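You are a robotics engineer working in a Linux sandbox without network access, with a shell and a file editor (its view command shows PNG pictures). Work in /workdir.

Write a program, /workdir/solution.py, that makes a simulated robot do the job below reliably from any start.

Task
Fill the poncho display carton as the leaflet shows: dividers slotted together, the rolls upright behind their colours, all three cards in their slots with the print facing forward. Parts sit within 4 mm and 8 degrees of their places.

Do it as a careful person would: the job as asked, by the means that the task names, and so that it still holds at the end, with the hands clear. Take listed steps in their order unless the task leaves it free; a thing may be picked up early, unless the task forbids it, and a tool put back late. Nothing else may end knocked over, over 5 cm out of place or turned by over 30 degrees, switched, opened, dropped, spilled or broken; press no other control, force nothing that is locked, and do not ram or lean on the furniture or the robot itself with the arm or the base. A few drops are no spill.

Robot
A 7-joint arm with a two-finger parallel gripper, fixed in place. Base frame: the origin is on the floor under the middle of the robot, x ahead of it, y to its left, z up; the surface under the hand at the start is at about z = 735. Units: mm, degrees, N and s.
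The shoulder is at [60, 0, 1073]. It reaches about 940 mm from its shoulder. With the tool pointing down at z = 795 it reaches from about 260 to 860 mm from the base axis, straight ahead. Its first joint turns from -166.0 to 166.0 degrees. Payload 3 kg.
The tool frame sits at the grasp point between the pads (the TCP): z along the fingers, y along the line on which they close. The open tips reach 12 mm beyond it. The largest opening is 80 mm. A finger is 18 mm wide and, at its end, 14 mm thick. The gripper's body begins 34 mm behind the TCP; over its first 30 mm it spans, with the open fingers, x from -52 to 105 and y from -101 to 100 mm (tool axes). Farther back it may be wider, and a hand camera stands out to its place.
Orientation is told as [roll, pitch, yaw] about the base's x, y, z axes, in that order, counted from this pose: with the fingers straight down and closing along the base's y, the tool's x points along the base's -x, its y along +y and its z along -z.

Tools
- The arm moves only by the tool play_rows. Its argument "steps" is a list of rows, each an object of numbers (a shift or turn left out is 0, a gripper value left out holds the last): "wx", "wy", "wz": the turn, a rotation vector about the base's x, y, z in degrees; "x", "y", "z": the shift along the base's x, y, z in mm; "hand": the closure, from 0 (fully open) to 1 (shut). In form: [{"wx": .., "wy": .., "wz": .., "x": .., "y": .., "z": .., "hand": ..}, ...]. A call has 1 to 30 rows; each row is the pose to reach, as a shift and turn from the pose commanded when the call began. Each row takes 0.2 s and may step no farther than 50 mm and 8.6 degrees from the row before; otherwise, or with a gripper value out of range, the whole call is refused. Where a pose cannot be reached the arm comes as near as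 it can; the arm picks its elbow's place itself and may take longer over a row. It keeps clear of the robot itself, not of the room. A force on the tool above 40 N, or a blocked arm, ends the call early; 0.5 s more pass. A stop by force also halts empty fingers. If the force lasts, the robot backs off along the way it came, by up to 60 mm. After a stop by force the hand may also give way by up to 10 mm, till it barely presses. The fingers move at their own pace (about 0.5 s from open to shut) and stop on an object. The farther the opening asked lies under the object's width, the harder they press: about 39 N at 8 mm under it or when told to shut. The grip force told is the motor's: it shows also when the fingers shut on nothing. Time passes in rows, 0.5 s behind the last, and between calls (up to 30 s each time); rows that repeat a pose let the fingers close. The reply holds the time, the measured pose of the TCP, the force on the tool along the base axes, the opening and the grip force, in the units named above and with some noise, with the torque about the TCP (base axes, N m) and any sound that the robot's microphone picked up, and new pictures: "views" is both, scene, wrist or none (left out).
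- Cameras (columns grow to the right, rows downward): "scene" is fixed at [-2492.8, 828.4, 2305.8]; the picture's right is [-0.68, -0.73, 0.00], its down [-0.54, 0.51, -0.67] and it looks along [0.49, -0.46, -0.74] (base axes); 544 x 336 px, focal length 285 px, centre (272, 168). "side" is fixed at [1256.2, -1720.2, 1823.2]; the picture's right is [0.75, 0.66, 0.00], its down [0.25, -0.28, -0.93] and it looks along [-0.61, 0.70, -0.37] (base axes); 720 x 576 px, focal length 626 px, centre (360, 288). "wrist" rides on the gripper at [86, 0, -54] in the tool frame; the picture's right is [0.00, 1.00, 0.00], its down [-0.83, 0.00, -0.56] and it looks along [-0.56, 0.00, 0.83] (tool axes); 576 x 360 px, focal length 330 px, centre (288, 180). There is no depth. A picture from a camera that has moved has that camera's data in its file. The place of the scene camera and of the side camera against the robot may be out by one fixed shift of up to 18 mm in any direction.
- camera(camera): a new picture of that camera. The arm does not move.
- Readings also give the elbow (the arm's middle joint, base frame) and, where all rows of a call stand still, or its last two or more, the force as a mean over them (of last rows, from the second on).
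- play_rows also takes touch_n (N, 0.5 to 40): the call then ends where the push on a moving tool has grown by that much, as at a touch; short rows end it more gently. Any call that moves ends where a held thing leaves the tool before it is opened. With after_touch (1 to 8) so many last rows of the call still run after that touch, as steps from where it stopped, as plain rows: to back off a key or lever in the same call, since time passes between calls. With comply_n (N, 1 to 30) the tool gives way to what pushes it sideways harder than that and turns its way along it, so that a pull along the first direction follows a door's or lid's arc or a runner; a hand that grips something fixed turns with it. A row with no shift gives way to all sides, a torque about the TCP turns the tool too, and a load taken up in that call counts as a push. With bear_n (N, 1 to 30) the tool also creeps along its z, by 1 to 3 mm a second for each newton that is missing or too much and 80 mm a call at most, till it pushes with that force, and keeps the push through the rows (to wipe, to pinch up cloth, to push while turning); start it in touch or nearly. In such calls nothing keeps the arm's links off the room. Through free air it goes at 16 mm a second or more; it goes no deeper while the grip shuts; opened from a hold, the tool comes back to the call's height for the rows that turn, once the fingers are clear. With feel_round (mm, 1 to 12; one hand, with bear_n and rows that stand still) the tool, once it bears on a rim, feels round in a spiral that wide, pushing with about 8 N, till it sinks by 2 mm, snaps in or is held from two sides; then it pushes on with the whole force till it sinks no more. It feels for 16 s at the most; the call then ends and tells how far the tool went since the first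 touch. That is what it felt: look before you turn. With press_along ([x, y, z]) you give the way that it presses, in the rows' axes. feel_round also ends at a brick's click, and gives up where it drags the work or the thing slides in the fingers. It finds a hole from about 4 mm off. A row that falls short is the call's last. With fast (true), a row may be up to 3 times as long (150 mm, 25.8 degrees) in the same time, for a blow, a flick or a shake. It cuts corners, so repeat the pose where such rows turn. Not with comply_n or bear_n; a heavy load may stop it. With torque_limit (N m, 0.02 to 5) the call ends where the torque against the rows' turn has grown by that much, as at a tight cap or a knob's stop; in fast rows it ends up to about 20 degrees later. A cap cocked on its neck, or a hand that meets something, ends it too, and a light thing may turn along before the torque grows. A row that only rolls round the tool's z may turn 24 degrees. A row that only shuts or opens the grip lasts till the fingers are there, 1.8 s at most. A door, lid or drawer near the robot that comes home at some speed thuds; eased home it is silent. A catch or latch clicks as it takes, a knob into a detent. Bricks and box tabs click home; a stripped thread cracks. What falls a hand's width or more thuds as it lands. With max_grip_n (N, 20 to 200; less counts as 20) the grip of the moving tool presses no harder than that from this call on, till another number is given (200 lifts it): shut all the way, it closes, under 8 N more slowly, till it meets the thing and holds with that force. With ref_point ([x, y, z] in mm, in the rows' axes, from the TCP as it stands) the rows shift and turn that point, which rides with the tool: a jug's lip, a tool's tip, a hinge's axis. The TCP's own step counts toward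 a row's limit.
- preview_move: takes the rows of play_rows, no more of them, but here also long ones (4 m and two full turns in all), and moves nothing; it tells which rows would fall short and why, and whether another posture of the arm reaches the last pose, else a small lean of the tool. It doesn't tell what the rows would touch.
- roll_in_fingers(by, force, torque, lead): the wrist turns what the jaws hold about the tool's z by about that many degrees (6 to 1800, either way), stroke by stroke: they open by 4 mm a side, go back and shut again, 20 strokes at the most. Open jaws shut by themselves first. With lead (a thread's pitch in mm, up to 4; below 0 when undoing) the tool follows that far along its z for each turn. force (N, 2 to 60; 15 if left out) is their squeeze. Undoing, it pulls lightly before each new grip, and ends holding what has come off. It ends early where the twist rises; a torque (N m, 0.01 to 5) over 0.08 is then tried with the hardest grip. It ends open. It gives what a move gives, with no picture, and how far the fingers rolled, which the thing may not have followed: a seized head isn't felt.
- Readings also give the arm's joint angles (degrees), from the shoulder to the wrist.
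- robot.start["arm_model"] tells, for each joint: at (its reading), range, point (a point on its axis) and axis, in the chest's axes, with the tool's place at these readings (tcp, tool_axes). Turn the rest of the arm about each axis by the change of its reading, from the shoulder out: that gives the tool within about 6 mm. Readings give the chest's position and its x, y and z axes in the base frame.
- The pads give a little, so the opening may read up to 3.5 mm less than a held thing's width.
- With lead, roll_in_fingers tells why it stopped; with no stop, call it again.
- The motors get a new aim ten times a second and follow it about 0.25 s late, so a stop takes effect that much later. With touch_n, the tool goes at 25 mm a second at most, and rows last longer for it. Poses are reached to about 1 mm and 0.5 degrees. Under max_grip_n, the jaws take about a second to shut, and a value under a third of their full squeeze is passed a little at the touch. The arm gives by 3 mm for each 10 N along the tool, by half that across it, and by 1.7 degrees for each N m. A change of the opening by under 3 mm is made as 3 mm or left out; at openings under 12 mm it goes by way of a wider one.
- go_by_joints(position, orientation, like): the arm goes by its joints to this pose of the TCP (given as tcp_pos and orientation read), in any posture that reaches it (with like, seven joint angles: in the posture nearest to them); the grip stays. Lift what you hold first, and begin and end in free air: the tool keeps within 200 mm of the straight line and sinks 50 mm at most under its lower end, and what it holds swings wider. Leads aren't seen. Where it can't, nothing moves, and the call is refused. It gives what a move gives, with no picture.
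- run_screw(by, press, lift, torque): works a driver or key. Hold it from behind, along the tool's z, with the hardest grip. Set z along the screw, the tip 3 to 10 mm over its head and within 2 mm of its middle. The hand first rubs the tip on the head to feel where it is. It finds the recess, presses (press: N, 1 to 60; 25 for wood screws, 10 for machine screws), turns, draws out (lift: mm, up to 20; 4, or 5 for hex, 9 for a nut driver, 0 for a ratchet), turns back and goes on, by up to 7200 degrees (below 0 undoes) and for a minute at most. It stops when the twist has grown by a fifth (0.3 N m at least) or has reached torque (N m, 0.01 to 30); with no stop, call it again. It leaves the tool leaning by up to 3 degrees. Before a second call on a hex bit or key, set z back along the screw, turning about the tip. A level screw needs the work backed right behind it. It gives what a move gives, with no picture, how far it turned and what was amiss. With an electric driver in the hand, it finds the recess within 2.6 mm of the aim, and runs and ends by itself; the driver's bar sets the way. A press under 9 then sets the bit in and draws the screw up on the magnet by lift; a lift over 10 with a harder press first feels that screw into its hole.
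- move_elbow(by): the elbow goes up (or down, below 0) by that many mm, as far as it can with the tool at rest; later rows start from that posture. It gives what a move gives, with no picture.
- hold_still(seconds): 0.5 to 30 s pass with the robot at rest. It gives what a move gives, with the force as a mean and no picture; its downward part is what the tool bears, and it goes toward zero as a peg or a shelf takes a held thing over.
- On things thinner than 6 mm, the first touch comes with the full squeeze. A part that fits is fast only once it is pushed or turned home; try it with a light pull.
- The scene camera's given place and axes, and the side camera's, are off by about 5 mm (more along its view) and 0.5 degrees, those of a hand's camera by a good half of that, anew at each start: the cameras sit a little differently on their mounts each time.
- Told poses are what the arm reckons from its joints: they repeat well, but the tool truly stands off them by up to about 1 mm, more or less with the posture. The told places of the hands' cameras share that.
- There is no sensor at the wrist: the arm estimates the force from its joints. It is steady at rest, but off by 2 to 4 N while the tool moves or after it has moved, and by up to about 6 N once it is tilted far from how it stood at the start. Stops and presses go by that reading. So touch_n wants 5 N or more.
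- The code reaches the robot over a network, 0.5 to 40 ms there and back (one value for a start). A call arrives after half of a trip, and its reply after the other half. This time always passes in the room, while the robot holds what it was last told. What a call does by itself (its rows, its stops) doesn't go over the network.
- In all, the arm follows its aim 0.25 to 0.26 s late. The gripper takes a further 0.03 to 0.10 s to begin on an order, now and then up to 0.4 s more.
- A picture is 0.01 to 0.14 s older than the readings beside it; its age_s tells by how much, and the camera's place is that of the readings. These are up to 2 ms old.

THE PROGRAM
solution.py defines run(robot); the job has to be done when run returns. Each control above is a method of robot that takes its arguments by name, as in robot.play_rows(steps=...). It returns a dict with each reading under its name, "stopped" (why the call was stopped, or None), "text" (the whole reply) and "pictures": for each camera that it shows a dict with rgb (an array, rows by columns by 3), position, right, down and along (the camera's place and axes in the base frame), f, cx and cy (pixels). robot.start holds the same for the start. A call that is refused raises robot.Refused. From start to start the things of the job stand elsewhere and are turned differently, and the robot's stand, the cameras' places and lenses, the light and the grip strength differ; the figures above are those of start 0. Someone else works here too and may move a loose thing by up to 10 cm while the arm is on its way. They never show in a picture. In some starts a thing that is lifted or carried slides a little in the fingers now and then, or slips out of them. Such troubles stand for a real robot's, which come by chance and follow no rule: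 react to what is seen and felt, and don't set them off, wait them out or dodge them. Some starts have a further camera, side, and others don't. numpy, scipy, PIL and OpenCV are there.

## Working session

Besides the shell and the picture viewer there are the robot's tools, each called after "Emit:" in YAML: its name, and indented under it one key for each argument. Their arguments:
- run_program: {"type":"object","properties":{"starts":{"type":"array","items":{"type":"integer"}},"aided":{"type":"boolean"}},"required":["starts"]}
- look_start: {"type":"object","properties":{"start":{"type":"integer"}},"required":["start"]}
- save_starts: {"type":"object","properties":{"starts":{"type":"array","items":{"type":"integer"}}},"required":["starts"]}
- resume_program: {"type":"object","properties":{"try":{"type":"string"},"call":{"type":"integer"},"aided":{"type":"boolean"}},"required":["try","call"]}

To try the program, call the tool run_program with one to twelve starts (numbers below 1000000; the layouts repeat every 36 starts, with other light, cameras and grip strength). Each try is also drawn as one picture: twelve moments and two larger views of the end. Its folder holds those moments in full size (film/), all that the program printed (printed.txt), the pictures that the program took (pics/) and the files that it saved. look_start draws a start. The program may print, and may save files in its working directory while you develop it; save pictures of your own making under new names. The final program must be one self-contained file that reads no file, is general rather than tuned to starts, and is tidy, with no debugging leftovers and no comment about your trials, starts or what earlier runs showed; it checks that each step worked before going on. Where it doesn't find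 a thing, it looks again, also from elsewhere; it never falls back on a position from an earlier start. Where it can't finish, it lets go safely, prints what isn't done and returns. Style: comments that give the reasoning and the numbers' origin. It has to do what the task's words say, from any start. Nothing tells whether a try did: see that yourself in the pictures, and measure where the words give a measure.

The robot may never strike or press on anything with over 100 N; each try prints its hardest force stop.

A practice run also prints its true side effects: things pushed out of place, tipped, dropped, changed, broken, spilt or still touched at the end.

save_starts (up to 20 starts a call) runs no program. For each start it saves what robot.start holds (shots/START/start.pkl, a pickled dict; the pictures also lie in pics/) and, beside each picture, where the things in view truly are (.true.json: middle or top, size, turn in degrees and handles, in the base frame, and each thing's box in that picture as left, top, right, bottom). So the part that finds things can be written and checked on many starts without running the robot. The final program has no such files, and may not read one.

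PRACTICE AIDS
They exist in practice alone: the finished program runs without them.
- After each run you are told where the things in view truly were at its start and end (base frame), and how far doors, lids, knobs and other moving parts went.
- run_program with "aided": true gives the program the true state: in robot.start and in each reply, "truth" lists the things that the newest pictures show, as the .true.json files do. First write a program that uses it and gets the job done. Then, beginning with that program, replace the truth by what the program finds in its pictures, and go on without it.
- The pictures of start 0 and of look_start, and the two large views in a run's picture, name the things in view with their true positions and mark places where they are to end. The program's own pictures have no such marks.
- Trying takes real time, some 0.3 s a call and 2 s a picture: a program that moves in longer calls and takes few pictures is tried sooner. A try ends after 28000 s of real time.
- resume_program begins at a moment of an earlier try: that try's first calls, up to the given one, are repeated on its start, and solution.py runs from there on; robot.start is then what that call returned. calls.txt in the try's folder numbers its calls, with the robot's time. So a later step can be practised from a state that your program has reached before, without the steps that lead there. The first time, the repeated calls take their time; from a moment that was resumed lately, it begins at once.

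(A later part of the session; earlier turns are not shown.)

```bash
        """The frame, shifted along its y by up to `reach` to where the sheet stands; None if it is not there."""
        self.arm.set_jaws(80)
        for distance, pitch in ((260, 0), (300, 12)):
            view = self.look_at(foot, (0, 0, sheet.height), 0, distance, pitch)
            grid = shift_grid(3 + sheet.height / 15, reach, 0.4)    # it may lean by 4 degrees in its gap
            shift, clarity = peak(grid, outline_score(view, foot, sheet, grid, 1.0))
            log('sheet', sheet.name.replace(' ', '_'), shift, clarity)
            if clarity > 0.28:      # about half of the contrast that counts in full
                return foot @ pose(0, shift[1])
        return None

    def plan_grip(self, sheet, foot):
        """The grip nearest to the middle and to upright with which the arm reaches both the stand and the slot.

        Where reach is short, the hand tilts toward the robot in the sheet's plane, and the sheet is leaned as far
        as its stand allows. The last divider is always leaned, to keep the hand off the header card behind it.
        Gives the grip, the foot frame so leaned, and which way the hand is turned.
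        """
        seat, obstacles = self.carton @ sheet.seat, self.obstacles()
        leans = (-3.5,) if sheet is DIVIDERS[-1] else (0.0, -2.5)
        options = [(tilt + shift / 3 - lean - depth / 2 + (side < 0), tilt, shift, lean, depth, side)
                   for tilt in range(0, 48, 3) for shift in range(0, sheet.length // 2 - 12, 6)
                   for lean in leans for depth in sheet.depths for side in (90, -90)]
        for _, tilt, shift, lean, depth, side in sorted(options):
            grip = pose(0, -shift, sheet.height - depth, rx=tilt) @ pose(rz=side) @ DOWN
            leaning = foot @ pose(ry=lean)
            tools = leaning @ grip, raised(seat @ grip, 24)     # the last 24 mm may be left to press_home
            if (all(reachable(raised(tool, up)) for tool in tools for up in (0, 25))
                    and all(room_for(tool, THICKNESS, obstacles) > 2 for tool in tools)
                    and room_for(grip, 20, edge_of(sheet, sheet.height)) > 3):
                log('grip', sheet.name, tilt, side, lean, shift, depth)
                return grip, leaning, side
        raise Trouble(f'the {sheet.name} is out of reach')

    def take_sheet(self, sheet, foot):
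        """Grip a sheet and draw it out of its stand; gives the grip and which way the hand is turned."""
        arm = self.arm
        grip, foot, side = self.plan_grip(sheet, foot)
        tool = foot @ grip
        # Wide enough for a leaning sheet, and narrow enough to pass between the dividers, 43 mm apart.
        arm.set_jaws(18 + sheet.height / 5 if is_card(sheet) else 22)
        # To the last divider, and from it, the hand passes 15 mm farther in front of the header card.
        aside = pose(*(foot[:3, 0] * (-15 if sheet is DIVIDERS[-1] else 0)))
        above = tool @ pose(z=-46)
        self.go(within_reach(aside @ tool @ pose(z=-70)))
        self.move(aside @ above, above, tool, touch_n=8)
        if not arm.grasp(THICKNESS, 40):
            raise Trouble(f'the fingers missed the {sheet.name}')
        # The pads centre the sheet between them; in its plane, the hand's measured error stays in the grip.
        shift, turn = difference(grip, inverse(foot) @ arm.tool)
        grip = pose(0, *(grip[1:3, 3] + shift[1:]), rx=turn[0]) @ pose(*-grip[:3, 3]) @ grip
        self.travel = TRAVEL + sheet.height / 3
        self.put_back = partial(self.put_in_stand, sheet, grip)
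        self.move(foot @ pose(z=RAIL + 4) @ inverse(foot) @ tool, step=6)
        self.move(within_reach(aside @ foot @ pose(z=40) @ inverse(foot) @ tool), step=15)
        return grip, side

    def settle(self, standing):
        """Lower the held sheet onto its foot; gives how far over the pose the hand then stands.

        A sheet that hangs askew is turned square in the fingers by this, but its corner sticks and
        stops each push after a few degrees. So the push is renewed until the hand sinks no more.
        """
        arm = self.arm
        self.go(raised(standing, 45))
        for _ in range(10):
            level = arm.tool[2, 3]
            arm.move(raised(standing, (arm.tool - standing)[2, 3] + 3), raised(standing, -12), step=3, touch_n=12)
            log('levelled', (arm.tool - standing)[2, 3])
            if arm.tool[2, 3] > level - 1:
                break
        return (arm.tool - standing)[2, 3]

    def level_on_mat(self, sheet, grip):
        """Stand the held sheet on the mat, which squares it up and shows how far it has slid; gives the new grip."""
        spot = self.free_spot(edge_of(sheet, 0), grip, THICKNESS, self.clutter(sheet))
        grip = raised(grip, self.settle(spot @ grip))
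        self.put_back = partial(self.put_in_stand, sheet, grip)
        return grip

    def feel_for_gap(self, across, tall):
        """Move the held sheet over a rail, in steps smaller than its play in the gap, until it sinks.

        A tall one would only lean, so it is lifted for each step.
        """
        arm = self.arm
        for _ in range(20):
            level = arm.tool[2, 3]
            if tall:
                self.move(raised(arm.aim, 4))
            arm.bear_down(0.6 * across)
            if arm.tool[2, 3] < level - 2.5:
                return True
        return False

    def put_in_stand(self, sheet, grip):
        """Set the held sheet on the near rail of the spare stand, find the gap from there and let go."""
        arm, stand = self.arm, self.mat @ spare_stand(sheet)
        for beside in (-5, -8, -3):
            on_rail = stand @ pose(beside, z=RAIL) @ grip
            self.settle(on_rail)
            found = self.feel_for_gap(stand[:3, 0], grip[2, 3] > 50)
            arm.bear_down((0, 0))
            log('STAND', beside + (arm.tool - on_rail)[:3, 3] @ stand[:3, 0], RAIL + (arm.tool - on_rail)[2, 3])
            if found or (arm.tool - on_rail)[2, 3] < 3 - RAIL:
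                break
        arm.set_jaws(14)
        self.move(arm.aim @ pose(z=-40), step=12)

    def enter_slot(self, sheet, grip, across, aside):
        """One attempt to lower the sheet into its slot; gives how far the hand stopped over its seat, or None.

        The slot is hardly longer than the sheet. So the sheet goes in tipped, one corner first and a little
        inward; it is then moved against that end of the slot and levelled, which brings the other corner in.
        """
        arm, seat = self.arm, self.carton @ sheet.seat
        slot_depth, corner = RIM - sheet.seat[2, 3], pose(0, -sheet.tab / 2)
        tip, inward = np.degrees(min(14 / sheet.tab, 0.12)), min(3.0, sheet.tab / 50)

        def at(height, along, tip=0.0):
            return (seat @ pose(across, aside + along, slot_depth) @ corner @ pose(rx=tip) @ inverse(corner)
                    @ pose(z=height) @ grip)

        # A tilted hand may come near the rim or the rolls before the sheet is home; it stops short of them.
        seated, obstacles = at(-slot_depth, -0.7), self.obstacles()
        lowest = next((up for up in range(-6, 24) if room_for(raised(seated, up), 14, obstacles) > 2), 24)
        deepest = lowest - slot_depth
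        self.go(at(60, inward, tip))
        self.move(at(35, inward, tip), rest=2)
        entered = arm.move(at(-4, inward, tip), at(-4, -1.5, tip), at(max(-16, deepest), -1.0, tip),
                           at(max(-22, deepest), -0.7), step=3, touch_n=8)
        if entered and deepest < -22:
            arm.move(raised(seated, lowest), step=4, touch_n=9)
        short = (arm.tool - seated)[2, 3]
        log('seated', sheet.name.replace(' ', '_'), across, lowest, entered, short, apply(inverse(seat) @ arm.tool @ inverse(grip), (0, 0, 0)))
        if entered and short < max(lowest + 3, 12):     # it may have slid down in the fingers by that much
            return short
        log('MISSED')
        self.move(raised(arm.aim, slot_depth + 30 - short), step=8)
        return None

    def insert_sheet(self, sheet, grip, side):
        """Lower the held sheet into its slot; gives how far the hand stopped over its seat.

        After a miss the sheet is squared up in the fingers, the carton is measured again, and from the third
        attempt on the aim is varied in steps of the slot's play.
        """
        for across, aside in ((0, 0), (0, 0), (-0.6, -1.5), (0.6, 1.5), (0, -2.5), (-1.2, 0), (1.2, 0), (0, 2.5),
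                              (-0.6, 1.5), (0.6, -1.5), (-1.8, 0), (1.8, 0)):
            self.check_carton(wrap(side + heading(sheet.seat), 45))
            short = self.enter_slot(sheet, grip, across, aside)
            if short is not None:
                return short
            grip = self.level_on_mat(sheet, grip)
        raise Trouble(f'the {sheet.name} does not go into its slot')

    def press_home(self, sheet):
        """Press on the sheet's top with the shut fingertips; gives how high it stands over its seat."""
        arm, top = self.arm, self.carton @ sheet.seat @ pose(z=sheet.height + 12)
        # The hand keeps its long side along the carton's. On a short divider it presses with one fingertip.
        touching = top @ (pose(7, rz=90) if heading(sheet.seat) else pose()) @ DOWN
        arm.set_jaws(0, 20)
        self.go(within_reach(raised(touching, 32)))
        arm.move(raised(touching, 32), raised(touching, -6), step=3, touch_n=7)
        high = (arm.tool - touching)[2, 3]
        log('pressed', high)
        self.move(within_reach(raised(touching, 35)))
        return high

    def fit_sheet(self, sheet, foot):
        """Take a sheet to its seat, to within 3 of the 4 mm allowed. One that jams is drawn out again."""
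        for _ in range(3):
            high = self.insert_sheet(sheet, *self.take_sheet(sheet, foot))
            self.let_go(14)
            if abs(high) > 1.5:
                high = self.press_home(sheet)
            if abs(high) < 3.0:
                return
            log('NOT HOME')
            foot = raised(self.carton @ sheet.seat, high)
        raise Trouble(f'the {sheet.name} does not go home')


def spare_stand(sheet):
    """The empty stand with the most room round it: the second, as the first is close to the table's edge."""
    return DIVIDERS[0 if sheet is DIVIDERS[0] else 1].stand


# ---------------------------------------------------------------- fitting the rolls

class RollWork(Workplace):
    """Takes rolls that stand on the mat and puts them into their cells."""

    def __init__(self, robot):
        super().__init__(robot)
        self.false_caps = []    # seen as standing rolls, but not there to take: a leaning roll looks like that

    def survey_rolls(self):
        """Find the rolls that stand on the mat. Two pictures must agree, or a cap at another height could mislead."""
        self.arm.set_jaws(80)
        views, sightings = [], []
        for point, yaw, distance, pitch in (((-30, -270), 0, 350, 12), ((-30, -240), 90, 430, 25),
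                                            ((-30, -60), 0, 430, 20), ((-30, 0), 90, 430, 25)):
            views.append(self.look_at(self.mat, (*point, ROLL_HEIGHT), yaw, distance, pitch))
            sightings += find_rolls(views[-1], self.mat @ pose(-20, -130), 260, 380)
            self.rolls = []
            for roll in sightings:
                u, v, _ = apply(inverse(self.carton), roll.place)
                outside = abs(u) > CARTON_DEPTH / 2 or abs(v) > CARTON_WIDTH / 2
                known = any(np.linalg.norm(roll.place - other.place) < 30 for other in self.rolls + self.false_caps)
                if outside and not known and sum(roll_shows(view, roll) for view in views) > 1:
                    self.rolls.append(roll)
                    self.tints.setdefault(roll.colour, roll.tint)
            log('rolls', len(self.rolls), 'empty', len(self.empty_cells())) if len(views) > 1 else 0
            if len(self.rolls) >= len(self.empty_cells()):
                return

    def rolls_in_carton(self):
        """The rolls that are seen upright in cells, by the cells' names."""
        self.arm.set_jaws(80)
        seen = {}
        for yaw, distance, pitch in ((90, 330, 25), (0, 380, 25)):
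            view = self.look_at(self.carton, (0, 0, RIM), yaw, distance, pitch)
            self.follow_carton(view, self.carton)
            seen.update({cell.name: roll for roll in find_rolls(view, self.carton @ pose(z=4), 70, 95)
                         for cell in CELLS if np.linalg.norm(roll.place - apply(self.carton, cell.place)) < 10})
            log('cells', len(seen))
            if len(seen) == len(CELLS):
                break
        return seen

    def roll_grip(self, roll):
        """The most upright tool pose for a roll that is within reach and leaves the hand room, and its lean.

        The fingers close along a diagonal if they can, where the neighbours are farthest away.
        """
        obstacles = self.obstacles(but=roll)
        for lean in sorted(range(-36, 37, 4), key=abs):
            options = []
            for yaw in range(-135, 225, 15):
                tool = (pose(*roll.place, rz=heading(self.mat) + yaw)
                        @ pose(z=ROLL_GRIP + min(abs(lean) / 3, 5), ry=lean) @ DOWN)
                if reachable(tool) and reachable(raised(tool, 30)):
                    room = room_for(tool, 60, obstacles)
                    if room > 2:
                        options.append((min(room, 8) - abs(yaw - 45) / 90, yaw, tool))
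            if options:
                return max(options)[2], lean
        return None, None

    def take_roll(self, colour):
        """Pick up the handiest roll of that colour, after a look from close by; gives the hand's lean."""
        arm = self.arm
        options = [(roll, *self.roll_grip(roll)) for roll in self.rolls if roll.colour == colour]
        options = [option for option in options if option[1] is not None]
        if not options:
            raise Trouble(f'no {colour} roll stands within reach')
        roll, tool, lean = min(options, key=lambda option: (abs(option[2]), np.linalg.norm(option[0].place)))
        arm.set_jaws(60)        # 7 mm to spare on each side
        self.false_caps.append(roll)
        self.go(within_reach(tool @ pose(z=-85)))
        view = arm.look()
        near = [seen.place for seen in find_rolls(view, pose(*roll.place), 8, 8) if seen.colour == colour]
        place = near[0] if near else roll.place
        if np.linalg.norm(place - roll.place) > 4 or not (near or roll_shows(view, roll)):
            raise Trouble(f'the {colour} roll is not where it was seen')
        log('roll', colour, lean, place - roll.place)
        tool = pose(*(place - roll.place)) @ tool
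        self.move(tool @ pose(z=-42))
        self.move(tool, touch_n=8)
        if not arm.grasp(2 * ROLL_RADIUS, 25):      # a light grip, as a roll may be soft
            raise Trouble(f'the fingers missed the {colour} roll')
        self.false_caps.pop()
        self.rolls = [other for other in self.rolls if other is not roll]
        self.put_back = partial(self.set_roll_down, inverse(pose(*place, rz=heading(self.mat))) @ tool)
        self.move(raised(tool, 30), step=15)
        return lean

    def set_roll_down(self, grip, rest=np.eye(4)):
        """Put the held roll on a free spot of the mat; `rest` is its foot frame against that spot."""
        resting = self.free_spot(apply(rest, ROLL_OUTLINE), rest @ grip, 60, self.clutter()) @ rest @ grip
        self.go(raised(resting, 35))
        self.arm.move(raised(resting, -12), step=4, touch_n=9)
        log('set down', (self.arm.tool - resting)[2, 3])
        self.let_go(60)

    def fit_roll(self, cell):
        """Fill a cell. Only an upright hand fits among the rolls, so a roll that is far off is first set nearer."""
        arm = self.arm
        for _ in range(3):
            if not self.take_roll(cell.colour):
                break
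            self.put_back()
            self.survey_rolls()
        else:
            raise Trouble(f'the {cell.name} cannot be taken from above')
        for _ in range(3):
            # Turned by 45 degrees, the fingers go down in the cell's corners, between the neighbours.
            self.check_carton(45)
            seated = self.carton @ pose(*cell.place, rz=45) @ pose(z=ROLL_GRIP) @ DOWN
            self.move(raised(seated, 125), raised(seated, 78), rest=2)
            arm.move(raised(seated, -5), touch_n=9, step=6)
            log('placed', cell.colour, bool(arm.stopped), (arm.tool - seated)[2, 3])
            # On the dividers it would stop 56 mm short; 20 mm allow for a roll that has slid in the fingers.
            if (arm.tool - seated)[2, 3] < 20:
                self.let_go(54)
                return
            log('MISSED')
        raise Trouble(f'the {cell.name} does not go into its cell')
EOF
sed -i 's/        self.travel = TRAVEL\n\n    def at_travel/X/' src/c_job.py
python3 - <<'EOF'
exec(open('/workdir/dev/ed.py').read())
import os; os.chdir('/workdir')
sub(C, "        self.tints = {}         # how each part's colour looks in this light\n", "        self.tints = {}         # how each part's colour looks in this light\n        self.put_back = None    # a function that puts the held part safely away\n")
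EOF
cat > src/d_mend.py <<'EOF'


# ---------------------------------------------------------------- finding and pushing what has fallen

def pushing_hands():
    """Poses of the shut hand that push along x with a fingertip's lowest edge at the origin; each with its ease.

    The hand may lean aside or ahead to keep its body off the carton. Its tips are 18 by 28 mm together.
    """
    for aside, ahead, yaw in product((0, -10, 10, -20, 20, -35, 35), (0, 15, 30), (0, 90, 180, 270)):
        front, flank = (14, 9) if yaw % 180 else (9, 14)
        yield (1 - (abs(aside) + ahead) / 200,
               pose(rx=aside, ry=ahead) @ pose(-front, np.sign(aside) * flank, 12, rz=yaw) @ DOWN)


class Rescue(Workplace):
    """What the rescues of sheets and of rolls have in common."""

    def __init__(self, robot):
        super().__init__(robot)
        self.rng = np.random.default_rng(0)
        self.tried = []     # tool poses from which a fallen part has been tackled; they aren't used twice

    def views_round(self, place):
        """Pictures of a place on the mat's plan from all sides that the arm reaches."""
        self.arm.set_jaws(80)
        views, target = [], apply(self.mat, (*place, 20))
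        for yaw, pitch in ((-80, 0), (0, 0), (0, 30), (90, 0), (180, 0)):
            tools = [self.at_travel_height(looking_at(target, heading(self.mat) + yaw + turn, 380, pitch))
                     for turn in (0, -20, 20, -40, 40)]
            tool = next(filter(reachable, tools), None)
            if tool is not None:
                self.go(tool)
                views.append(self.arm.look())
        return views or [self.arm.look()]

    def search(self, score, way, size, gaps, earlier=None):
        """The best guess at a thing that lies near a way (two points on the mat's plan), and its score."""
        def at_rest(guesses, gap):
            # A thing lies flat, or has its lowest edge on the ground, the stands or the carton.
            seen = inverse(self.mat) @ guesses
            u, v, z = (seen[:, :3, 3] - (seen[:, :3, 1:3] * np.sign(seen[:, 2:3, 1:3])) @ size / 2).T
            borne = ((np.abs(seen[:, 2, 0]) > 0.9) | ((z < RAIL + 4 + gap) & (u > TABLE_FRONT))
                     | ((np.abs(u) < 100) & (np.abs(v) < 125)))
            # Off the mat there is nothing to hold it up, and the leaflet bounds the place behind.
            u, v, z = seen[:, :3, 3].T
            propped = (z < 30 + gap) | ((u > -175) & (np.abs(v) < 385))
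            return score(guesses, gap) * (borne & propped & (TABLE_FRONT < u) & (u < 175))

        # So many guesses that some come within the widest gap of the truth; a fiftieth lie round an earlier one.
        places = np.linspace(*way, 250000) + self.rng.normal(0, 60, (250000, 2))
        guesses = self.mat @ scatter(self.rng, places, *size)
        if earlier is not None:
            guesses[::50] = vary(self.rng, np.tile(earlier, (5000, 1, 1)), np.linspace(0, 15, 5000))
        guess, clarity = climb(self.rng, at_rest, guesses, gaps)
        log('FOUND', *(inverse(self.mat) @ guess)[:3, [3, 1, 0]].T, clarity)
        return guess, clarity

    def plan_push(self, slides, surface, clutter):
        """The tool's poses before and after the best of some slides, and the thing's foot frame after it.

        A slide is what it gains, the fingertip's frames before and after, and the thing's new foot frame.
        The fingertip goes up to 7 mm lower where it can, so that it doesn't ride over a thin edge.
        """
        options = [(gain * ease, start @ hand, end @ hand, after) for (gain, start, end, after), (ease, hand)
                   in product(slides, pushing_hands())]
        for gain, start, end, after in sorted(options, key=first, reverse=True):
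            path = start, end, between(start, end, 0.5)
            lowest = None
            for up in np.arange(0.0, -7.1, -0.5):
                if not all(self.room(raised(tool, up), 0, clutter) > 0.3 for tool in path):
                    break
                lowest = up
            if (lowest is not None and room_for(raised(start, lowest), 0, surface) > 3 and self.approachable(start)
                    and unlike(raised(start, lowest), self.tried, 8)):
                log('PUSH', gain, lowest, *(inverse(self.mat) @ start)[:3, [3, 2, 1]].T, (end - start)[:3, 3] @ self.mat[:3, :3], self.on_plan(after), after[:3, 1] @ self.mat[:3, :3])
                return raised(start, lowest), raised(end, lowest), after
        return None

    def push(self, slides, surface, clutter):
        """Push a lying thing; gives the foot frame where it is then expected, or None if there is no way.

        The fingertip first feels for the ground and stays 1 mm over it, or it would drag the loose board along.
        """
        arm, plan = self.arm, self.plan_push(slides, surface, clutter)
        if plan is None:
            return None
        start, end, after = plan
        self.tried.append(start)
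        arm.set_jaws(0, 20)
        self.go(raised(start, 25))
        self.move(raised(start, 6), step=8, touch_n=10)
        touched = not arm.move(raised(start, -3), step=1.5, touch_n=6)
        up = max((arm.tool - start)[2, 3] + 1.0, -1.0) if touched else 0.0
        log('PUSHING', touched, (arm.tool - start)[2, 3])
        self.move(raised(start, up))
        if not arm.move(raised(end, up), step=4, touch_n=7):
            arm.move(raised(arm.aim, 1.5), raised(end, up + 1.5), step=4, touch_n=6)
        log('PUSHED', (arm.tool - end)[:3, 3] @ self.mat[:3, :3])
        self.move(pose(*(-4 * unit((end - start)[:3, 3]))) @ arm.aim, raised(arm.aim, 40), step=12)
        return after


# ---------------------------------------------------------------- bringing a fallen sheet back
# A sheet may only be gripped by its faces. One that lies flat is pushed until an edge stands out over the board's
# front or over a rail, and is scooped up there. It goes into a stand in whatever way that grip allows, and is
# turned by further grips from stand to stand until it is upright with its print to the front.

LANE = 180.0    # the v at which there is most room to push: between the carton and the stands
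# Wedge angles and openings for scooping, from the gentlest on; the opening keeps the upper finger off the sheet.
SCOOPS = ((0, 16), (0, 26), (15, 16), (15, 26), (15, 50), (15, 80), (30, 26), (30, 50), (30, 80),
          (45, 30), (45, 42), (45, 54), (55, 36), (55, 56))


def sides_of(sheet):
    """A frame in the middle of each edge, with z pointing outward, and the edge's length."""
    shoulder = TAB_HEIGHT * (sheet.tab < sheet.length)
    return [(pose(z=sheet.height), sheet.length), (pose(rx=180), sheet.tab),
            *((pose(0, way * sheet.length / 2, (sheet.height + shoulder) / 2, rx=-90 * way), sheet.height - shoulder)
              for way in (-1, 1))]


def heights_over(sheet, foot, points):
    """How high the points within a lying sheet's outline stand over its underside."""
    x, y, z = apply(inverse(foot), points).T
    inside = (np.abs(y) < sheet.length / 2 - 3) & (np.abs(z - sheet.height / 2) < sheet.height / 2 - 3)
    return x[inside] * np.sign(foot[2, 0]) + THICKNESS / 2


def bite(sheet, grip):
    """The share of a pad's face that lies on the sheet."""
    _, y, z = apply(grip @ pose(rz=90), patch(9, -8, 12, pitch=2)).T
    return np.mean((np.abs(y) < np.where(z > TAB_HEIGHT, sheet.length, sheet.tab) / 2) & (z > 0) & (z < sheet.height))


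def ways_to_stand(sheet):
    """The foot frames with which a sheet can stand in a stand, each with the regrips that it leaves to do."""
    for quarters, turn in product((0, 1, -1, 2), (0, 180)):
        foot = (pose(z=(sheet.length if quarters % 2 else sheet.height) / 2, rx=90 * quarters, rz=turn)
                @ pose(z=-sheet.height / 2))
        yield max(abs(quarters), turn > 0 and is_card(sheet)), foot


def regrips_left(sheet, foot):
    """How many regrips a sheet needs, given its foot frame against a stand; 3 if it isn't square in that stand."""
    for regrips, standing in ways_to_stand(sheet):
        due, seen = (apply(frame, (0, 0, sheet.height / 2)) for frame in (standing, foot))
        if np.all(np.abs(seen - due) < (4 + due[2] / 12, 24, 5)) and np.all((foot * standing).sum(0)[:3] > 0.96):
            return regrips
    return 3


def in_stand(sheet, foot):
    """Whether a sheet is between a stand's rails, however it is turned in its plane."""
    x, y, z = apply(foot, face_of(sheet)).T
    return abs(foot[0, 0]) > 0.98 and z.min() < RAIL - 2 and abs(x[z.argmin()]) < 4 and abs(y[z.argmin()]) < 60


def upright(foot):
    """The frame, swung and shifted into the plane x = 0."""
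    turned = pose(0, *foot[1:3, 3], rx=np.degrees(np.arctan2(-foot[1, 2], foot[2, 2])))
    return turned if foot[0, 0] > 0 else turned @ pose(rz=180)


def scoop(foot, grip, face, wedge, opening):
    """The stages that lead to a grip on a sheet whose underside is hard to get at.

    The hand comes in steeper than the sheet by the wedge angle. The lower finger passes under the near
    edge and swings it up about the far one until the sheet lies along the fingers. The jaws close as fast
    as the edge rises and pinch it while it is still askew, before it can slide off the finger.
    Each stage is the tool's pose, the opening there, and whether the jaws are to pinch. They do so from 12 mm
    on, as small changes of a narrower opening go by way of a wider one.
    """
    seen = apply(inverse(grip), face)
    near, far = seen[np.abs(seen[:, 0]) < 11, 2].min(), seen[:, 2].max()
    up = np.sign((foot @ grip)[2, 1])
    for part in np.linspace(0, 1, 7):
        swung, askew = wedge * part, wedge * (1 - part)
        pinched = THICKNESS + (12 - near) * np.tan(np.radians(askew))
        width = min(opening - 2 * (far - near) * np.sin(np.radians(swung)), opening * (1 - part))
        width = max(width, pinched) if part else opening
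        aside = up * (width - (THICKNESS if part else 12)) / 2 * (wedge > 0)
        yield (foot @ grip @ pose(z=far, rx=up * swung) @ pose(z=near - far, rx=up * askew) @ pose(0, aside, -near),
               width, width <= max(pinched, 12))


class SheetRescue(Rescue, SheetWork):
    """Brings a sheet that has fallen back into a stand."""

    def sheet_judge(self, sheet, views, near=None):
        """The score for guesses at a sheet; with `near`, only for those within 50 mm of that frame."""
        # A tint is stronger in full light than it was in the stand, and the cards' backs are white.
        tints = [self.tints[sheet.name] * k for k in (1, 1.2)] + [self.tints['ONE SIZE card']] * is_card(sheet)
        corners = np.array([(0, -0.5, 0), (0, 0.5, 0), (0, 0.5, 1), (0, -0.5, 1)])
        panels = np.array([apply(foot, corners * (0, length, height)) for foot, length, height in self.panels(sheet)])
        leaflet = apply(self.mat, np.vstack([LEAFLET, LEAFLET + (-25, 15, 0)]))     # with a margin
        score = sheet_score(views, sheet, tints, panels, leaflet)
        if near is None:
            return score
        return lambda guesses, gap: score(guesses, gap) * (np.linalg.norm((guesses - near)[:, :3, 3], axis=1) < 50)

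    def spot_sheet(self, sheet, expected):
        """Look for a sheet where it is expected, then all along its way to the carton, then farther off.

        Gives the pictures and the guess. A sheet scores about 0.5 when it stands and 0.7 when it lies; the wider
        the search, the higher a chance pattern may score, most of all in the dividers' brown.
        """
        search = partial(self.search, size=(sheet.length, sheet.height), gaps=(10, 7, 5, 4, 3, 2.2, 1.6, 1.2))
        ways = [(sheet.stand[:2, 3], (-40, 0)), ((-100, 275), (60, 275)), ((-40, 0), (-40, 0)),
                ((-40, 350), (-40, -350))]
        views, guess = [], None
        if expected is not None:
            guess = expected @ pose(z=sheet.height / 2)
            ways.insert(0, (self.on_plan(guess),) * 2)
            views = self.views_round(self.on_plan(guess))
            guess, clarity = search(self.sheet_judge(sheet, views, guess), ways[0], earlier=guess)
            if clarity > (0.35 if is_card(sheet) else 0.46):
                return views, guess
        for way in ways:
            # A guess that is doubtful, or off the middle of the pictures, is looked at again.
            place = np.mean(way, 0)
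            for _ in range(2):
                views = views[-10:] + self.views_round(place)
                guess, clarity = search(self.sheet_judge(sheet, views), way, earlier=guess)
                place, looked_at = self.on_plan(guess), place
                if clarity > 0.6 and np.linalg.norm(place - looked_at) < 70:
                    break
            if clarity > (0.52 if is_card(sheet) else 0.56):
                return views, guess
        raise Stuck(f'the {sheet.name} was not found')

    def find_fallen_sheet(self, sheet, expected):
        """A sheet's foot frame. The pictures are a few millimetres off in depth, so what bears it corrects them."""
        views, guess = self.spot_sheet(sheet, expected)
        foot, stand = right_way_round(views, sheet, guess), self.mat @ spare_stand(sheet)
        if in_stand(sheet, inverse(stand) @ foot):
            return stand @ upright(inverse(stand) @ foot)
        ground = apply(self.mat, shift_grid(-BOARD_FRONT, BOARD_SIDE, 10).reshape(-1, 3))
        sunk = max(min(heights_over(sheet, foot, points).max(initial=0.0), most)
                   for points, most in ((ground, 5), (self.clutter(sheet), 2)))
        return raised(foot, sunk * (abs(foot[2, 0]) > 0.8))

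    def rescue_grips(self, sheet, foot, clutter, least_bite):
        """The grips on a sheet's rim that get it nearer to standing right: cost, grip and way to stand.

        A full bite counts most, then the regrips left, then a square grip near the middle with the hand upright.
        """
        face, stand = face_of(sheet), self.mat @ spare_stand(sheet)
        ways = [way for way in ways_to_stand(sheet) if way[0] < regrips_left(sheet, inverse(stand) @ foot)]
        for (side, length), depth in product(sides_of(sheet), (12, 5, -2)):
            for along, angle, turn in product(np.linspace(8 - length / 2, length / 2 - 8, int(length) // 16 + 1),
                                              range(-60, 61, 15), (90, -90)):
                grip = side @ pose(0, along, -depth, rx=angle) @ pose(rz=turn) @ DOWN
                if (foot @ grip)[2, 2] > 0.4 or bite(sheet, grip) < least_bite or room_for(grip, 20, face) < 5:
                    continue
                for regrips, standing in ways:
                    tool = stand @ standing @ grip
                    if tool[2, 2] < -0.2 and self.room(tool, 14, clutter) > 3 and self.approachable(tool):
                        awkward = 20 * tool[2, 2] + abs(grip[1, 3]) / 10 + abs(angle) / 4
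                        yield 40 * regrips + awkward - 120 * bite(sheet, grip), grip, standing
                        break

    def plan_rescue(self, sheet, foot, least_bite):
        """The stages that pick a fallen sheet up, the grip, and how it goes into its stand."""
        face, clutter = face_of(sheet), self.clutter(sheet)
        held_fast = in_stand(sheet, inverse(self.mat @ spare_stand(sheet)) @ foot)      # so it can't be swung
        options = [(cost + wedge + opening / 5, wedge, opening, grip, standing)
                   for cost, grip, standing in self.rescue_grips(sheet, foot, clutter, least_bite)
                   for wedge, opening in SCOOPS if not (wedge and held_fast)]
        for cost, wedge, opening, grip, standing in sorted(options, key=first):
            entry = next(scoop(foot, grip, face, wedge, opening))[0]
            if (unlike(entry, self.tried, 8)
                    and all(self.room(tool, opening, clutter) > 2 for tool in (entry, entry @ pose(z=-30)))
                    and room_for(entry, opening, apply(foot, face)) > 3):
                stages = list(scoop(foot, grip, face, wedge, opening))
                if (all(self.room(tool, width, clutter) > 1 for tool, width, _ in stages)
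                        and self.approachable(entry @ pose(z=-40)) and self.approachable(stages[-1][0])):
                    log('RESCUE', cost, wedge, opening, grip[:3, 3], 100 * bite(sheet, grip), grip[:3, 2], standing[:3, 2], entry[:3, 2] @ self.mat[:3, :3])
                    return stages, grip, standing
        return None

    def pick_up(self, stages):
        """Go through the stages of a scoop; True if the sheet is then held."""
        arm = self.arm
        entry, opening, _ = stages[0]
        self.tried.append(entry)
        arm.set_jaws(opening)
        self.go(within_reach(raised(entry @ pose(z=-40), 30)))
        if arm.move(entry @ pose(z=-40), touch_n=10):
            arm.move(entry, step=4, touch_n=8)
        log('ENTRY', difference(entry, arm.tool)[0])
        if (np.linalg.norm((arm.tool - entry)[:3, 3]) < 4
                and all(arm.move(tool, opening=0 if pinch else width, max_grip_n=20, touch_n=20)
                        for tool, width, pinch in stages[1:])
                and arm.grasp(THICKNESS, 40)):
            self.tried = []
            return True
        log('SCOOP MISSED')
        arm.set_jaws(max(arm.opening + 6, 16))
        self.move(arm.aim @ pose(z=-30), step=8)
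        return False

    def carry_to_stand(self, sheet, foot, least_bite):
        """Gives the foot frame where the sheet is then expected: `foot` after a miss, None if there is no grip."""
        plan = self.plan_rescue(sheet, foot, least_bite)
        if plan is None:
            return None
        stages, grip, standing = plan
        if not self.pick_up(stages):
            return foot
        # However the sheet hangs, it is to pass 10 mm over the top of a seated header card.
        face = apply(inverse(grip), face_of(sheet))
        hang = max(np.max(-face @ dipped(tool)[2, :3]) for tool in (self.arm.aim, standing @ grip))
        self.travel = max(TRAVEL, 165 + hang)
        self.put_back = partial(self.put_in_stand, sheet, standing @ grip)
        self.move(raised(self.arm.aim, 40), step=8)
        self.put_back()
        return self.mat @ spare_stand(sheet) @ standing

    def slides(self, sheet, foot, limit, distances):
        """The ways in which a fingertip can slide a lying sheet, with its middle staying behind the limit in u.

        It is worth most to bring one corner far to the front while the middle stays back, near the lane.
        """
        face, clutter = apply(foot, face_of(sheet)), self.clutter(sheet)
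        upstanding = clutter[clutter[:, 2] > self.mat[2, 3] + 2]
        spread = 0.4 * np.hypot(sheet.length, sheet.height)     # the radius at which its friction acts

        def clashes(frame):
            return np.sum(np.abs(heights_over(sheet, frame, upstanding) - 10) < 6)

        def worth(motion):
            u, v, _ = apply(inverse(self.mat) @ motion, face).T
            return u.mean(), u.mean() / 2 - u.min() - 0.1 * abs(v.mean() - LANE)

        for direction, part, distance in product(range(0, 360, 15), (0, -0.4, 0.4, -0.8, 0.8), distances):
            along = pose(*face.mean(0), rz=heading(self.mat) + direction)
            seen = apply(inverse(along), face)
            aside = np.abs(seen[:, 1] - part * np.abs(seen[:, 1]).max())
            if aside.min() > 3:
                continue
            # The fingertip meets the edge at x, y; it would glance off one that slants too much across its width.
            x, y, z = min(seen[aside <= 3], key=first)
            slant = x - seen[aside < 16, 0].min()
            turn = np.degrees(-y * distance / (spread ** 2 + x ** 2 + y ** 2))
            motion = along @ pose(x + distance, y, rz=turn) @ pose(-x, -y) @ inverse(along)
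            u, gain = np.subtract(worth(motion), (0, worth(np.eye(4))[1]))
            if slant < 13 and gain > 2 and u - 0.15 * distance > limit and clashes(motion @ foot) <= clashes(foot):
                yield (gain * (1 - slant / 40), along @ pose(x - slant - 5, y, z),
                       along @ pose(x - slant / 2 + distance, y, z), motion @ foot)

    def push_sheet(self, sheet, foot, limit, distances):
        return self.push(self.slides(sheet, foot, limit, distances), apply(foot, face_of(sheet)), self.clutter(sheet))

    def restand(self, sheet):
        """Look, take one step and look again until the sheet stands right in a stand; gives that stand."""
        expected, misses = None, 0
        for _ in range(30):
            self.travel = TRAVEL + 30       # the sheet may lie on top of something
            self.check_carton(0)
            with suppress(Trouble):         # or hide the mat's edge
                self.find_mat(self.mat)
            foot = self.find_fallen_sheet(sheet, expected)
            for stand in (sheet.stand, spare_stand(sheet)):
                if regrips_left(sheet, inverse(self.mat @ stand) @ foot) == 0:
                    return stand
            # A safe push keeps the sheet's middle on what bears it; a bold one lets it tip onto the next step down.
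            u, _, z = apply(inverse(self.mat) @ foot, (0, 0, sheet.height / 2))
            firm, scant = (partial(self.carry_to_stand, sheet, foot, least_bite) for least_bite in (0.8, 0.4))
            safe = partial(self.push_sheet, sheet, foot, FRONT_RAIL + 5 if z > 5 else BOARD_FRONT + 6, (50, 25, 12))
            bold = partial(self.push_sheet, sheet, foot, max(u - 24, TABLE_FRONT + 10), (25, 12))
            if misses > 1:
                remedies = safe, bold, firm, scant
            elif z < RAIL + 4:
                remedies = firm, safe, scant, bold
            else:
                remedies = firm, scant, safe, bold
            for remedy in remedies:
                expected = remedy()
                if expected is not None:
                    misses = misses + 1 if expected is foot else 0
                    break
            else:
                raise Stuck(f'the {sheet.name} lies where the fingers can neither get under it nor push it')
        raise Stuck(f'the {sheet.name} could not be brought back into a stand')


# ---------------------------------------------------------------- standing a fallen roll up

class RollRescue(Rescue, RollWork):
    """Accounts for all rolls, and stands those that have fallen on the mat again."""

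    def find_fallen_roll(self, colour, views):
        """The foot frame of a missing roll, sought between the rolls' place and the carton, then farther off.

        `views` keeps the pictures by place, for the next missing roll. The score is a product of four shares,
        so 0.2 means that two thirds of each agree.
        """
        for way, places in ((((-40, -400), (-40, 120)), [(-40, -280), (-40, -40)]),
                            (((-40, -480), (-40, 400)), [(-40, 200), (-80, -420)])):
            guess = None
            for _ in range(2):
                for place in places if guess is None else [tuple(self.on_plan(guess))]:
                    views[place] = views.get(place) or self.views_round(place)
                score = roll_score(sum(views.values(), []), self.tints[colour], self.roll_outlines())
                guess, clarity = self.search(score, way, (ROLL_HEIGHT, 2 * ROLL_RADIUS), (9, 7, 5, 4, 3, 2.2), guess)
            if clarity > 0.2:
                return guess @ pose(rx=-90) @ pose(z=-ROLL_HEIGHT / 2)
        return None

    def take_stock(self):
        """Find out which rolls are in their cells, which stand on the mat and which have fallen, the highest first."""
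        in_cells, views = self.rolls_in_carton(), {}
        self.done += [name for name, roll in in_cells.items() if roll.colour in name and name not in self.done]
        self.survey_rolls()
        strays = [roll for name, roll in in_cells.items() if roll.colour not in name]
        self.fallen = [pose(*roll.place) for roll in strays]
        missing = (Counter(cell.colour for cell in self.empty_cells())
                   - Counter(roll.colour for roll in self.rolls + strays))
        for colour in missing.elements():
            foot = self.find_fallen_roll(colour, views) if colour in self.tints else None
            if foot is not None:
                self.fallen.append(foot)
        self.fallen.sort(key=lambda foot: -apply(foot, (0, 0, ROLL_HEIGHT / 2))[2])

    def plan_raising(self, foot, clutter):
        """The tool's pose for taking a fallen roll, its opening, the grip and how to put the roll down.

        The hand leans against the roll's axis, so that it comes from above both now and when the roll stands.
        A roll that can't be stood up at once is first laid down near the robot.
        """
        ways = ([(lean, False) for lean in (0, 20, 35, 45, 55, 65, 75, 90)]
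                + [(lean, True) for lean in (90, 70, 110, 50, 130, 145)])
        for (lean, lying), opening, height, way in product(ways, (62, 54), (ROLL_GRIP, 62, 48, 85, 30, 14), (-1, 1)):
            grip = pose(z=height, ry=way * lean) @ DOWN
            rest = pose(z=ROLL_RADIUS, ry=-90 * way) @ pose(z=-ROLL_HEIGHT / 2) if lying else np.eye(4)
            tools = [tool for tool in foot @ pose(rz=np.arange(0, 360, 10)) @ grip
                     if abs(tool[2, 1]) < 0.4 and tool[2, 2] < -0.5 and self.approachable(tool)]
            rooms = [self.room(tool, opening, clutter) for tool in tools]
            options = [(min(room, 10) - 10 * abs(tool[2, 1]), tool) for room, tool in zip(rooms, tools) if room > 2]
            if (options and room_for(grip, 50, ROLL_OUTLINE) > 1
                    and apply(rest, hand_corners(grip, 60))[:, 2].min() > 7):
                with suppress(Trouble):
                    self.free_spot(apply(rest, ROLL_OUTLINE), rest @ grip, 60, clutter)
                    tool = max(options, key=first)[1]
                    log('RAISE', lean, height, lying, opening, tool[:3, 2] @ self.mat[:3, :3])
                    return tool, opening, grip, rest
        return None

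    def raise_roll(self, foot):
        """Pick a fallen roll up and put it on the mat; False if it is hemmed in."""
        arm, plan = self.arm, self.plan_raising(foot, self.clutter(foot))
        if plan is None:
            return False
        tool, opening, grip, rest = plan
        arm.set_jaws(opening)
        self.go(raised(tool, 60))
        arm.move(tool, step=6, touch_n=8)
        log('REACHED', difference(tool, arm.tool)[0])
        if not arm.grasp(2 * ROLL_RADIUS, 25):
            raise Trouble('the fingers missed a fallen roll')
        self.fallen, self.false_caps = [other for other in self.fallen if other is not foot], []
        self.travel, self.put_back = TRAVEL + 30, partial(self.set_roll_down, grip, rest)
        self.move(raised(arm.aim, 60), step=15)
        self.put_back()
        return True

    def nudges(self, foot):
        """The slides, lengthwise or across, that bring a lying roll to where it can be taken; short ones gain most."""
        clutter, outline = self.clutter(foot), apply(foot, ROLL_OUTLINE)
        in_the_way = cKDTree(clutter[clutter[:, 2] > outline[:, 2].min() + 5])
        middle = apply(foot, (0, 0, ROLL_HEIGHT / 2))
        for turn, distance in product((0, 90, 180, 270), range(25, 250, 25)):
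            along = pose(*middle, rz=heading(foot @ pose(ry=-90)) + turn)
            shift = distance * along[:3, 0]
            u, v, _ = apply(inverse(self.mat), middle + shift)
            free = [in_the_way.query(outline + part * shift)[0].min() for part in (0, 0.25, 0.5, 0.75, 1)]
            if (abs(foot[2, 2]) < 0.3 and min(free[1:]) > min(free[0] - 1, 6) and u > BOARD_FRONT + 30
                    and abs(v) < BOARD_SIDE - 60 and self.plan_raising(pose(*shift) @ foot, clutter)):
                # The fingertip pushes level with the axis, or higher up where there is less room.
                for back, up in ((23, 0), (17, 20)) if turn % 180 else ((50, 0), (50, 10)):
                    yield (100 + min(free[-1], 30) - distance / 4, along @ pose(-back - 5, 0, up),
                           along @ pose(distance - back, 0, up), pose(*shift) @ foot)

    def nudge_roll(self, foot):
        return self.push(self.nudges(foot), apply(foot, ROLL_OUTLINE), self.clutter(foot)) is not None

    def ready_cells(self):
        """The empty cells that no fallen roll comes near and for which a roll stands on the mat."""
        def covered(cell):
            offsets = [apply(foot, ROLL_OUTLINE) - apply(self.carton, cell.place) for foot in self.fallen]
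            return any(np.linalg.norm(offset[:, :2], axis=1).min() < ROLL_RADIUS + 9 for offset in offsets)

        return [cell for cell in self.empty_cells()
                if not covered(cell) and any(roll.colour == cell.colour for roll in self.rolls)]

    def tidy_rolls(self):
        """Stand the fallen rolls up. One that is hemmed in waits until the others are out of its way."""
        for _ in range(10):
            self.travel = TRAVEL + 30
            self.take_stock()
            if any(map(self.raise_roll, self.fallen)):
                continue
            if self.ready_cells() or not any(map(self.nudge_roll, self.fallen)):
                return


# ---------------------------------------------------------------- the whole job

class Job(SheetRescue, RollRescue):
    """Takes the leaflet's steps in their order, and mends what goes wrong on the way."""

    def __init__(self, robot):
        super().__init__(robot)
        self.mishaps = 0

    def empty_hand(self):
        """Put back what is still held, or else set it down where it is, and draw the open hand away."""
        arm = self.arm
        for _ in range(3):
            with suppress(Trouble):
                if arm.held_width:
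                    self.put_back()
        with suppress(Trouble):
            if arm.held_width:
                arm.move(raised(arm.aim, -400), touch_n=8)
        arm.set_jaws(np.clip(arm.opening + 10, 22, 80))
        arm.move(within_reach(arm.aim @ pose(z=-40)), step=12, touch_n=15)
        self.travel = TRAVEL

    def recover(self, trouble):
        """Make ready for another attempt, unless that is of no use; the count only guards against endless ones."""
        log('TROUBLE', trouble)
        self.mishaps += 1
        if isinstance(trouble, Stuck) or self.mishaps > 16:
            raise trouble
        self.empty_hand()

    def fit_sheets(self, sheets):
        for sheet in sheets:
            in_doubt = False
            while sheet.name not in self.done:
                try:
                    stand = self.restand(sheet) if in_doubt else sheet.stand
                    foot = self.see_sheet(sheet, self.mat @ stand, 25)
                    if foot is None:
                        raise Trouble(f'the {sheet.name} is not in its stand')
                    self.fit_sheet(sheet, foot)
                    self.done.append(sheet.name)
                except Trouble as trouble:
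                    self.recover(trouble)
                    # A sheet that slipped out may have dropped back into its stand, so that is looked at first.
                    in_doubt = in_doubt or not isinstance(trouble, Lost)

    def check_cells(self):
        """Count a cell as filled only if a roll of its colour is seen standing in it."""
        seen = self.rolls_in_carton()
        wrong = [cell.name for cell in CELLS if cell.name not in seen or seen[cell.name].colour != cell.colour]
        self.done = [name for name in self.done if name not in wrong]

    def fit_rolls(self):
        in_doubt = False
        while self.empty_cells():
            try:
                if in_doubt or not self.ready_cells():
                    self.tidy_rolls()
                    in_doubt = False
                    if self.empty_cells() and not self.ready_cells():
                        raise Stuck('a roll has fallen where it cannot be found or taken')
                else:
                    cell = self.ready_cells()[0]
                    self.fit_roll(cell)
                    self.done.append(cell.name)
                    if not self.empty_cells():
                        self.check_cells()
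                        if self.empty_cells():
                            raise Trouble('a roll does not stand in its cell')
            except Trouble as trouble:
                self.recover(trouble)
                in_doubt = True

    def check_cards(self):
        """Count a card as fitted only if it is seen in its slot; that hides the header's tab."""
        for card in CARDS:
            if self.see_sheet(card._replace(tab=card.length), self.carton @ card.seat, 4) is None:
                self.done.remove(card.name)
                raise Trouble(f'the {card.name} is not seen in its slot')

    def do(self):
        self.calibrate()
        self.learn_tints(self.find_mat(self.carton))    # the carton stands in the middle of the mat at first
        self.survey_rolls()
        self.fit_sheets(DIVIDERS)
        self.fit_rolls()
        self.fit_sheets(CARDS)
        self.check_cards()      # which leaves the open hand well over the carton


def run(robot):
    job = Job(robot)
    try:
        job.do()
    except (Trouble, robot.Refused) as trouble:
        print(f'Stopped: {trouble}.')
        with suppress(Trouble, robot.Refused):
            job.empty_hand()
            if job.carton is not None:
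                job.move(job.at_travel_height(job.arm.aim), touch_n=15)
    undone = [part.name for part in DIVIDERS + CELLS + CARDS if part.name not in job.done]
    print(f'Not done: {", ".join(undone)}.' if undone else 'The carton is filled.')
EOF
cat > dev/final.sh <<'EOF'
#!/bin/bash
cd /workdir; cat src/a_base.py src/b_find.py src/b2_fallen.py src/c_job.py src/d_mend.py | grep -v "^ *log(" > solution.py; python3 -m py_compile solution.py; awk 'length>120{print FILENAME": "FNR}' solution.py; wc -l solution.py
EOF
chmod +x dev/final.sh; dev/final.sh; python3 -m pyflakes solution.py 2>&1 | head; grep -h "## sheet" runs/014_*/log.txt | awk '{print $3, $NF}' | sort | awk '{a[$1]=a[$1]" "$2} END{for(k in a) print k, a[k]}'; grep -h FINAL runs/014_*/log.txt
```

```text
1893 solution.py
python3.13: No module named pyflakes
middle_short_divider  0.06 0.06 0.11 0.11 0.40 0.40 0.40 0.41 0.45 0.45 0.51 0.51 0.52 0.53 0.56 0.57
left_short_divider  0.40 0.42 0.42 0.44 0.44 0.48 0.50 0.51 0.51 0.56 0.59 0.59
NEW_card  0.51 0.52 0.52 0.53 0.55 0.55 0.56 0.56 0.56 0.57 0.57 0.58 0.58 0.58 0.59 0.59 0.59 0.60
header_card  0.24 0.26 0.28 0.28 0.29 0.29 0.29 0.30 0.30 0.34 0.36 0.47 0.48 0.48 0.49 0.51 0.51 0.51 0.52 0.54
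back_long_divider  0.39 0.41 0.41 0.43 0.43 0.44 0.46 0.48 0.54 0.56 0.58 0.58
right_short_divider  0.09 0.09 0.11 0.13 0.36 0.43 0.43 0.44 0.45 0.49 0.50 0.55 0.55 0.55 0.55
ONE_SIZE_card  0.40 0.54 0.54 0.55 0.55 0.57 0.60 0.60 0.60 0.60 0.60 0.60 0.60 0.60 0.60 0.60 0.60 0.60
front_long_divider  0.34 0.37 0.37 0.38 0.39 0.42 0.43 0.46 0.48 0.49 0.53 0.54
## FINAL 12 3
## FINAL 12 3
## FINAL 12 3
## FINAL 12 3
## FINAL 12 3
## FINAL 12 3
## FINAL 12 3
## FINAL 12 3
## FINAL 12 3
```

```bash
cd /workdir && ls && ls dev src && wc -l src/*.py solution.py && cat dev/final.sh dev/build.sh
```

```text
__pycache__
cases
dev
pics
runs
shots
solution.py
src
start0
dev:
again.py
base.py
bench.py
build.sh
cal.py
cal0.py
calx.py
ed.py
edge.py
fall.py
fall2.py
fall3.py
fallr.py
feas.py
final.sh
hdr.py
hue.py
inhand.py
kin.py
layouts.py
lib.py
m.py
mkcases.py
mont.py
moved.py
ortho.py
plan.py
rec.py
resc.py
rollp.py
sheets.py
sum.py
tr.py
x_a.py
x_b.py
x_drop.py
x_exp2.py
x_exp3.py
x_exp4.py
x_reach.py
x_rec.py
x_ref.py
x_res.py
x_st.py

src:
a_base.py
b2_fallen.py
b_find.py
c_job.py
d_mend.py
z_dev.py
   457 src/a_base.py
   172 src/b2_fallen.py
   154 src/b_find.py
   531 src/c_job.py
   610 src/d_mend.py
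    41 src/z_dev.py
  1893 solution.py
  3858 total
#!/bin/bash
cd /workdir; cat src/a_base.py src/b_find.py src/b2_fallen.py src/c_job.py src/d_mend.py | grep -v "^ *log(" > solution.py; python3 -m py_compile solution.py; awk 'length>120{print FILENAME": "FNR}' solution.py; wc -l solution.py
#!/bin/bash
cd /workdir; cat src/a_base.py src/b_find.py src/b2_fallen.py src/c_job.py src/d_mend.py $@ src/z_dev.py > solution.py; python3 -m py_compile solution.py
```

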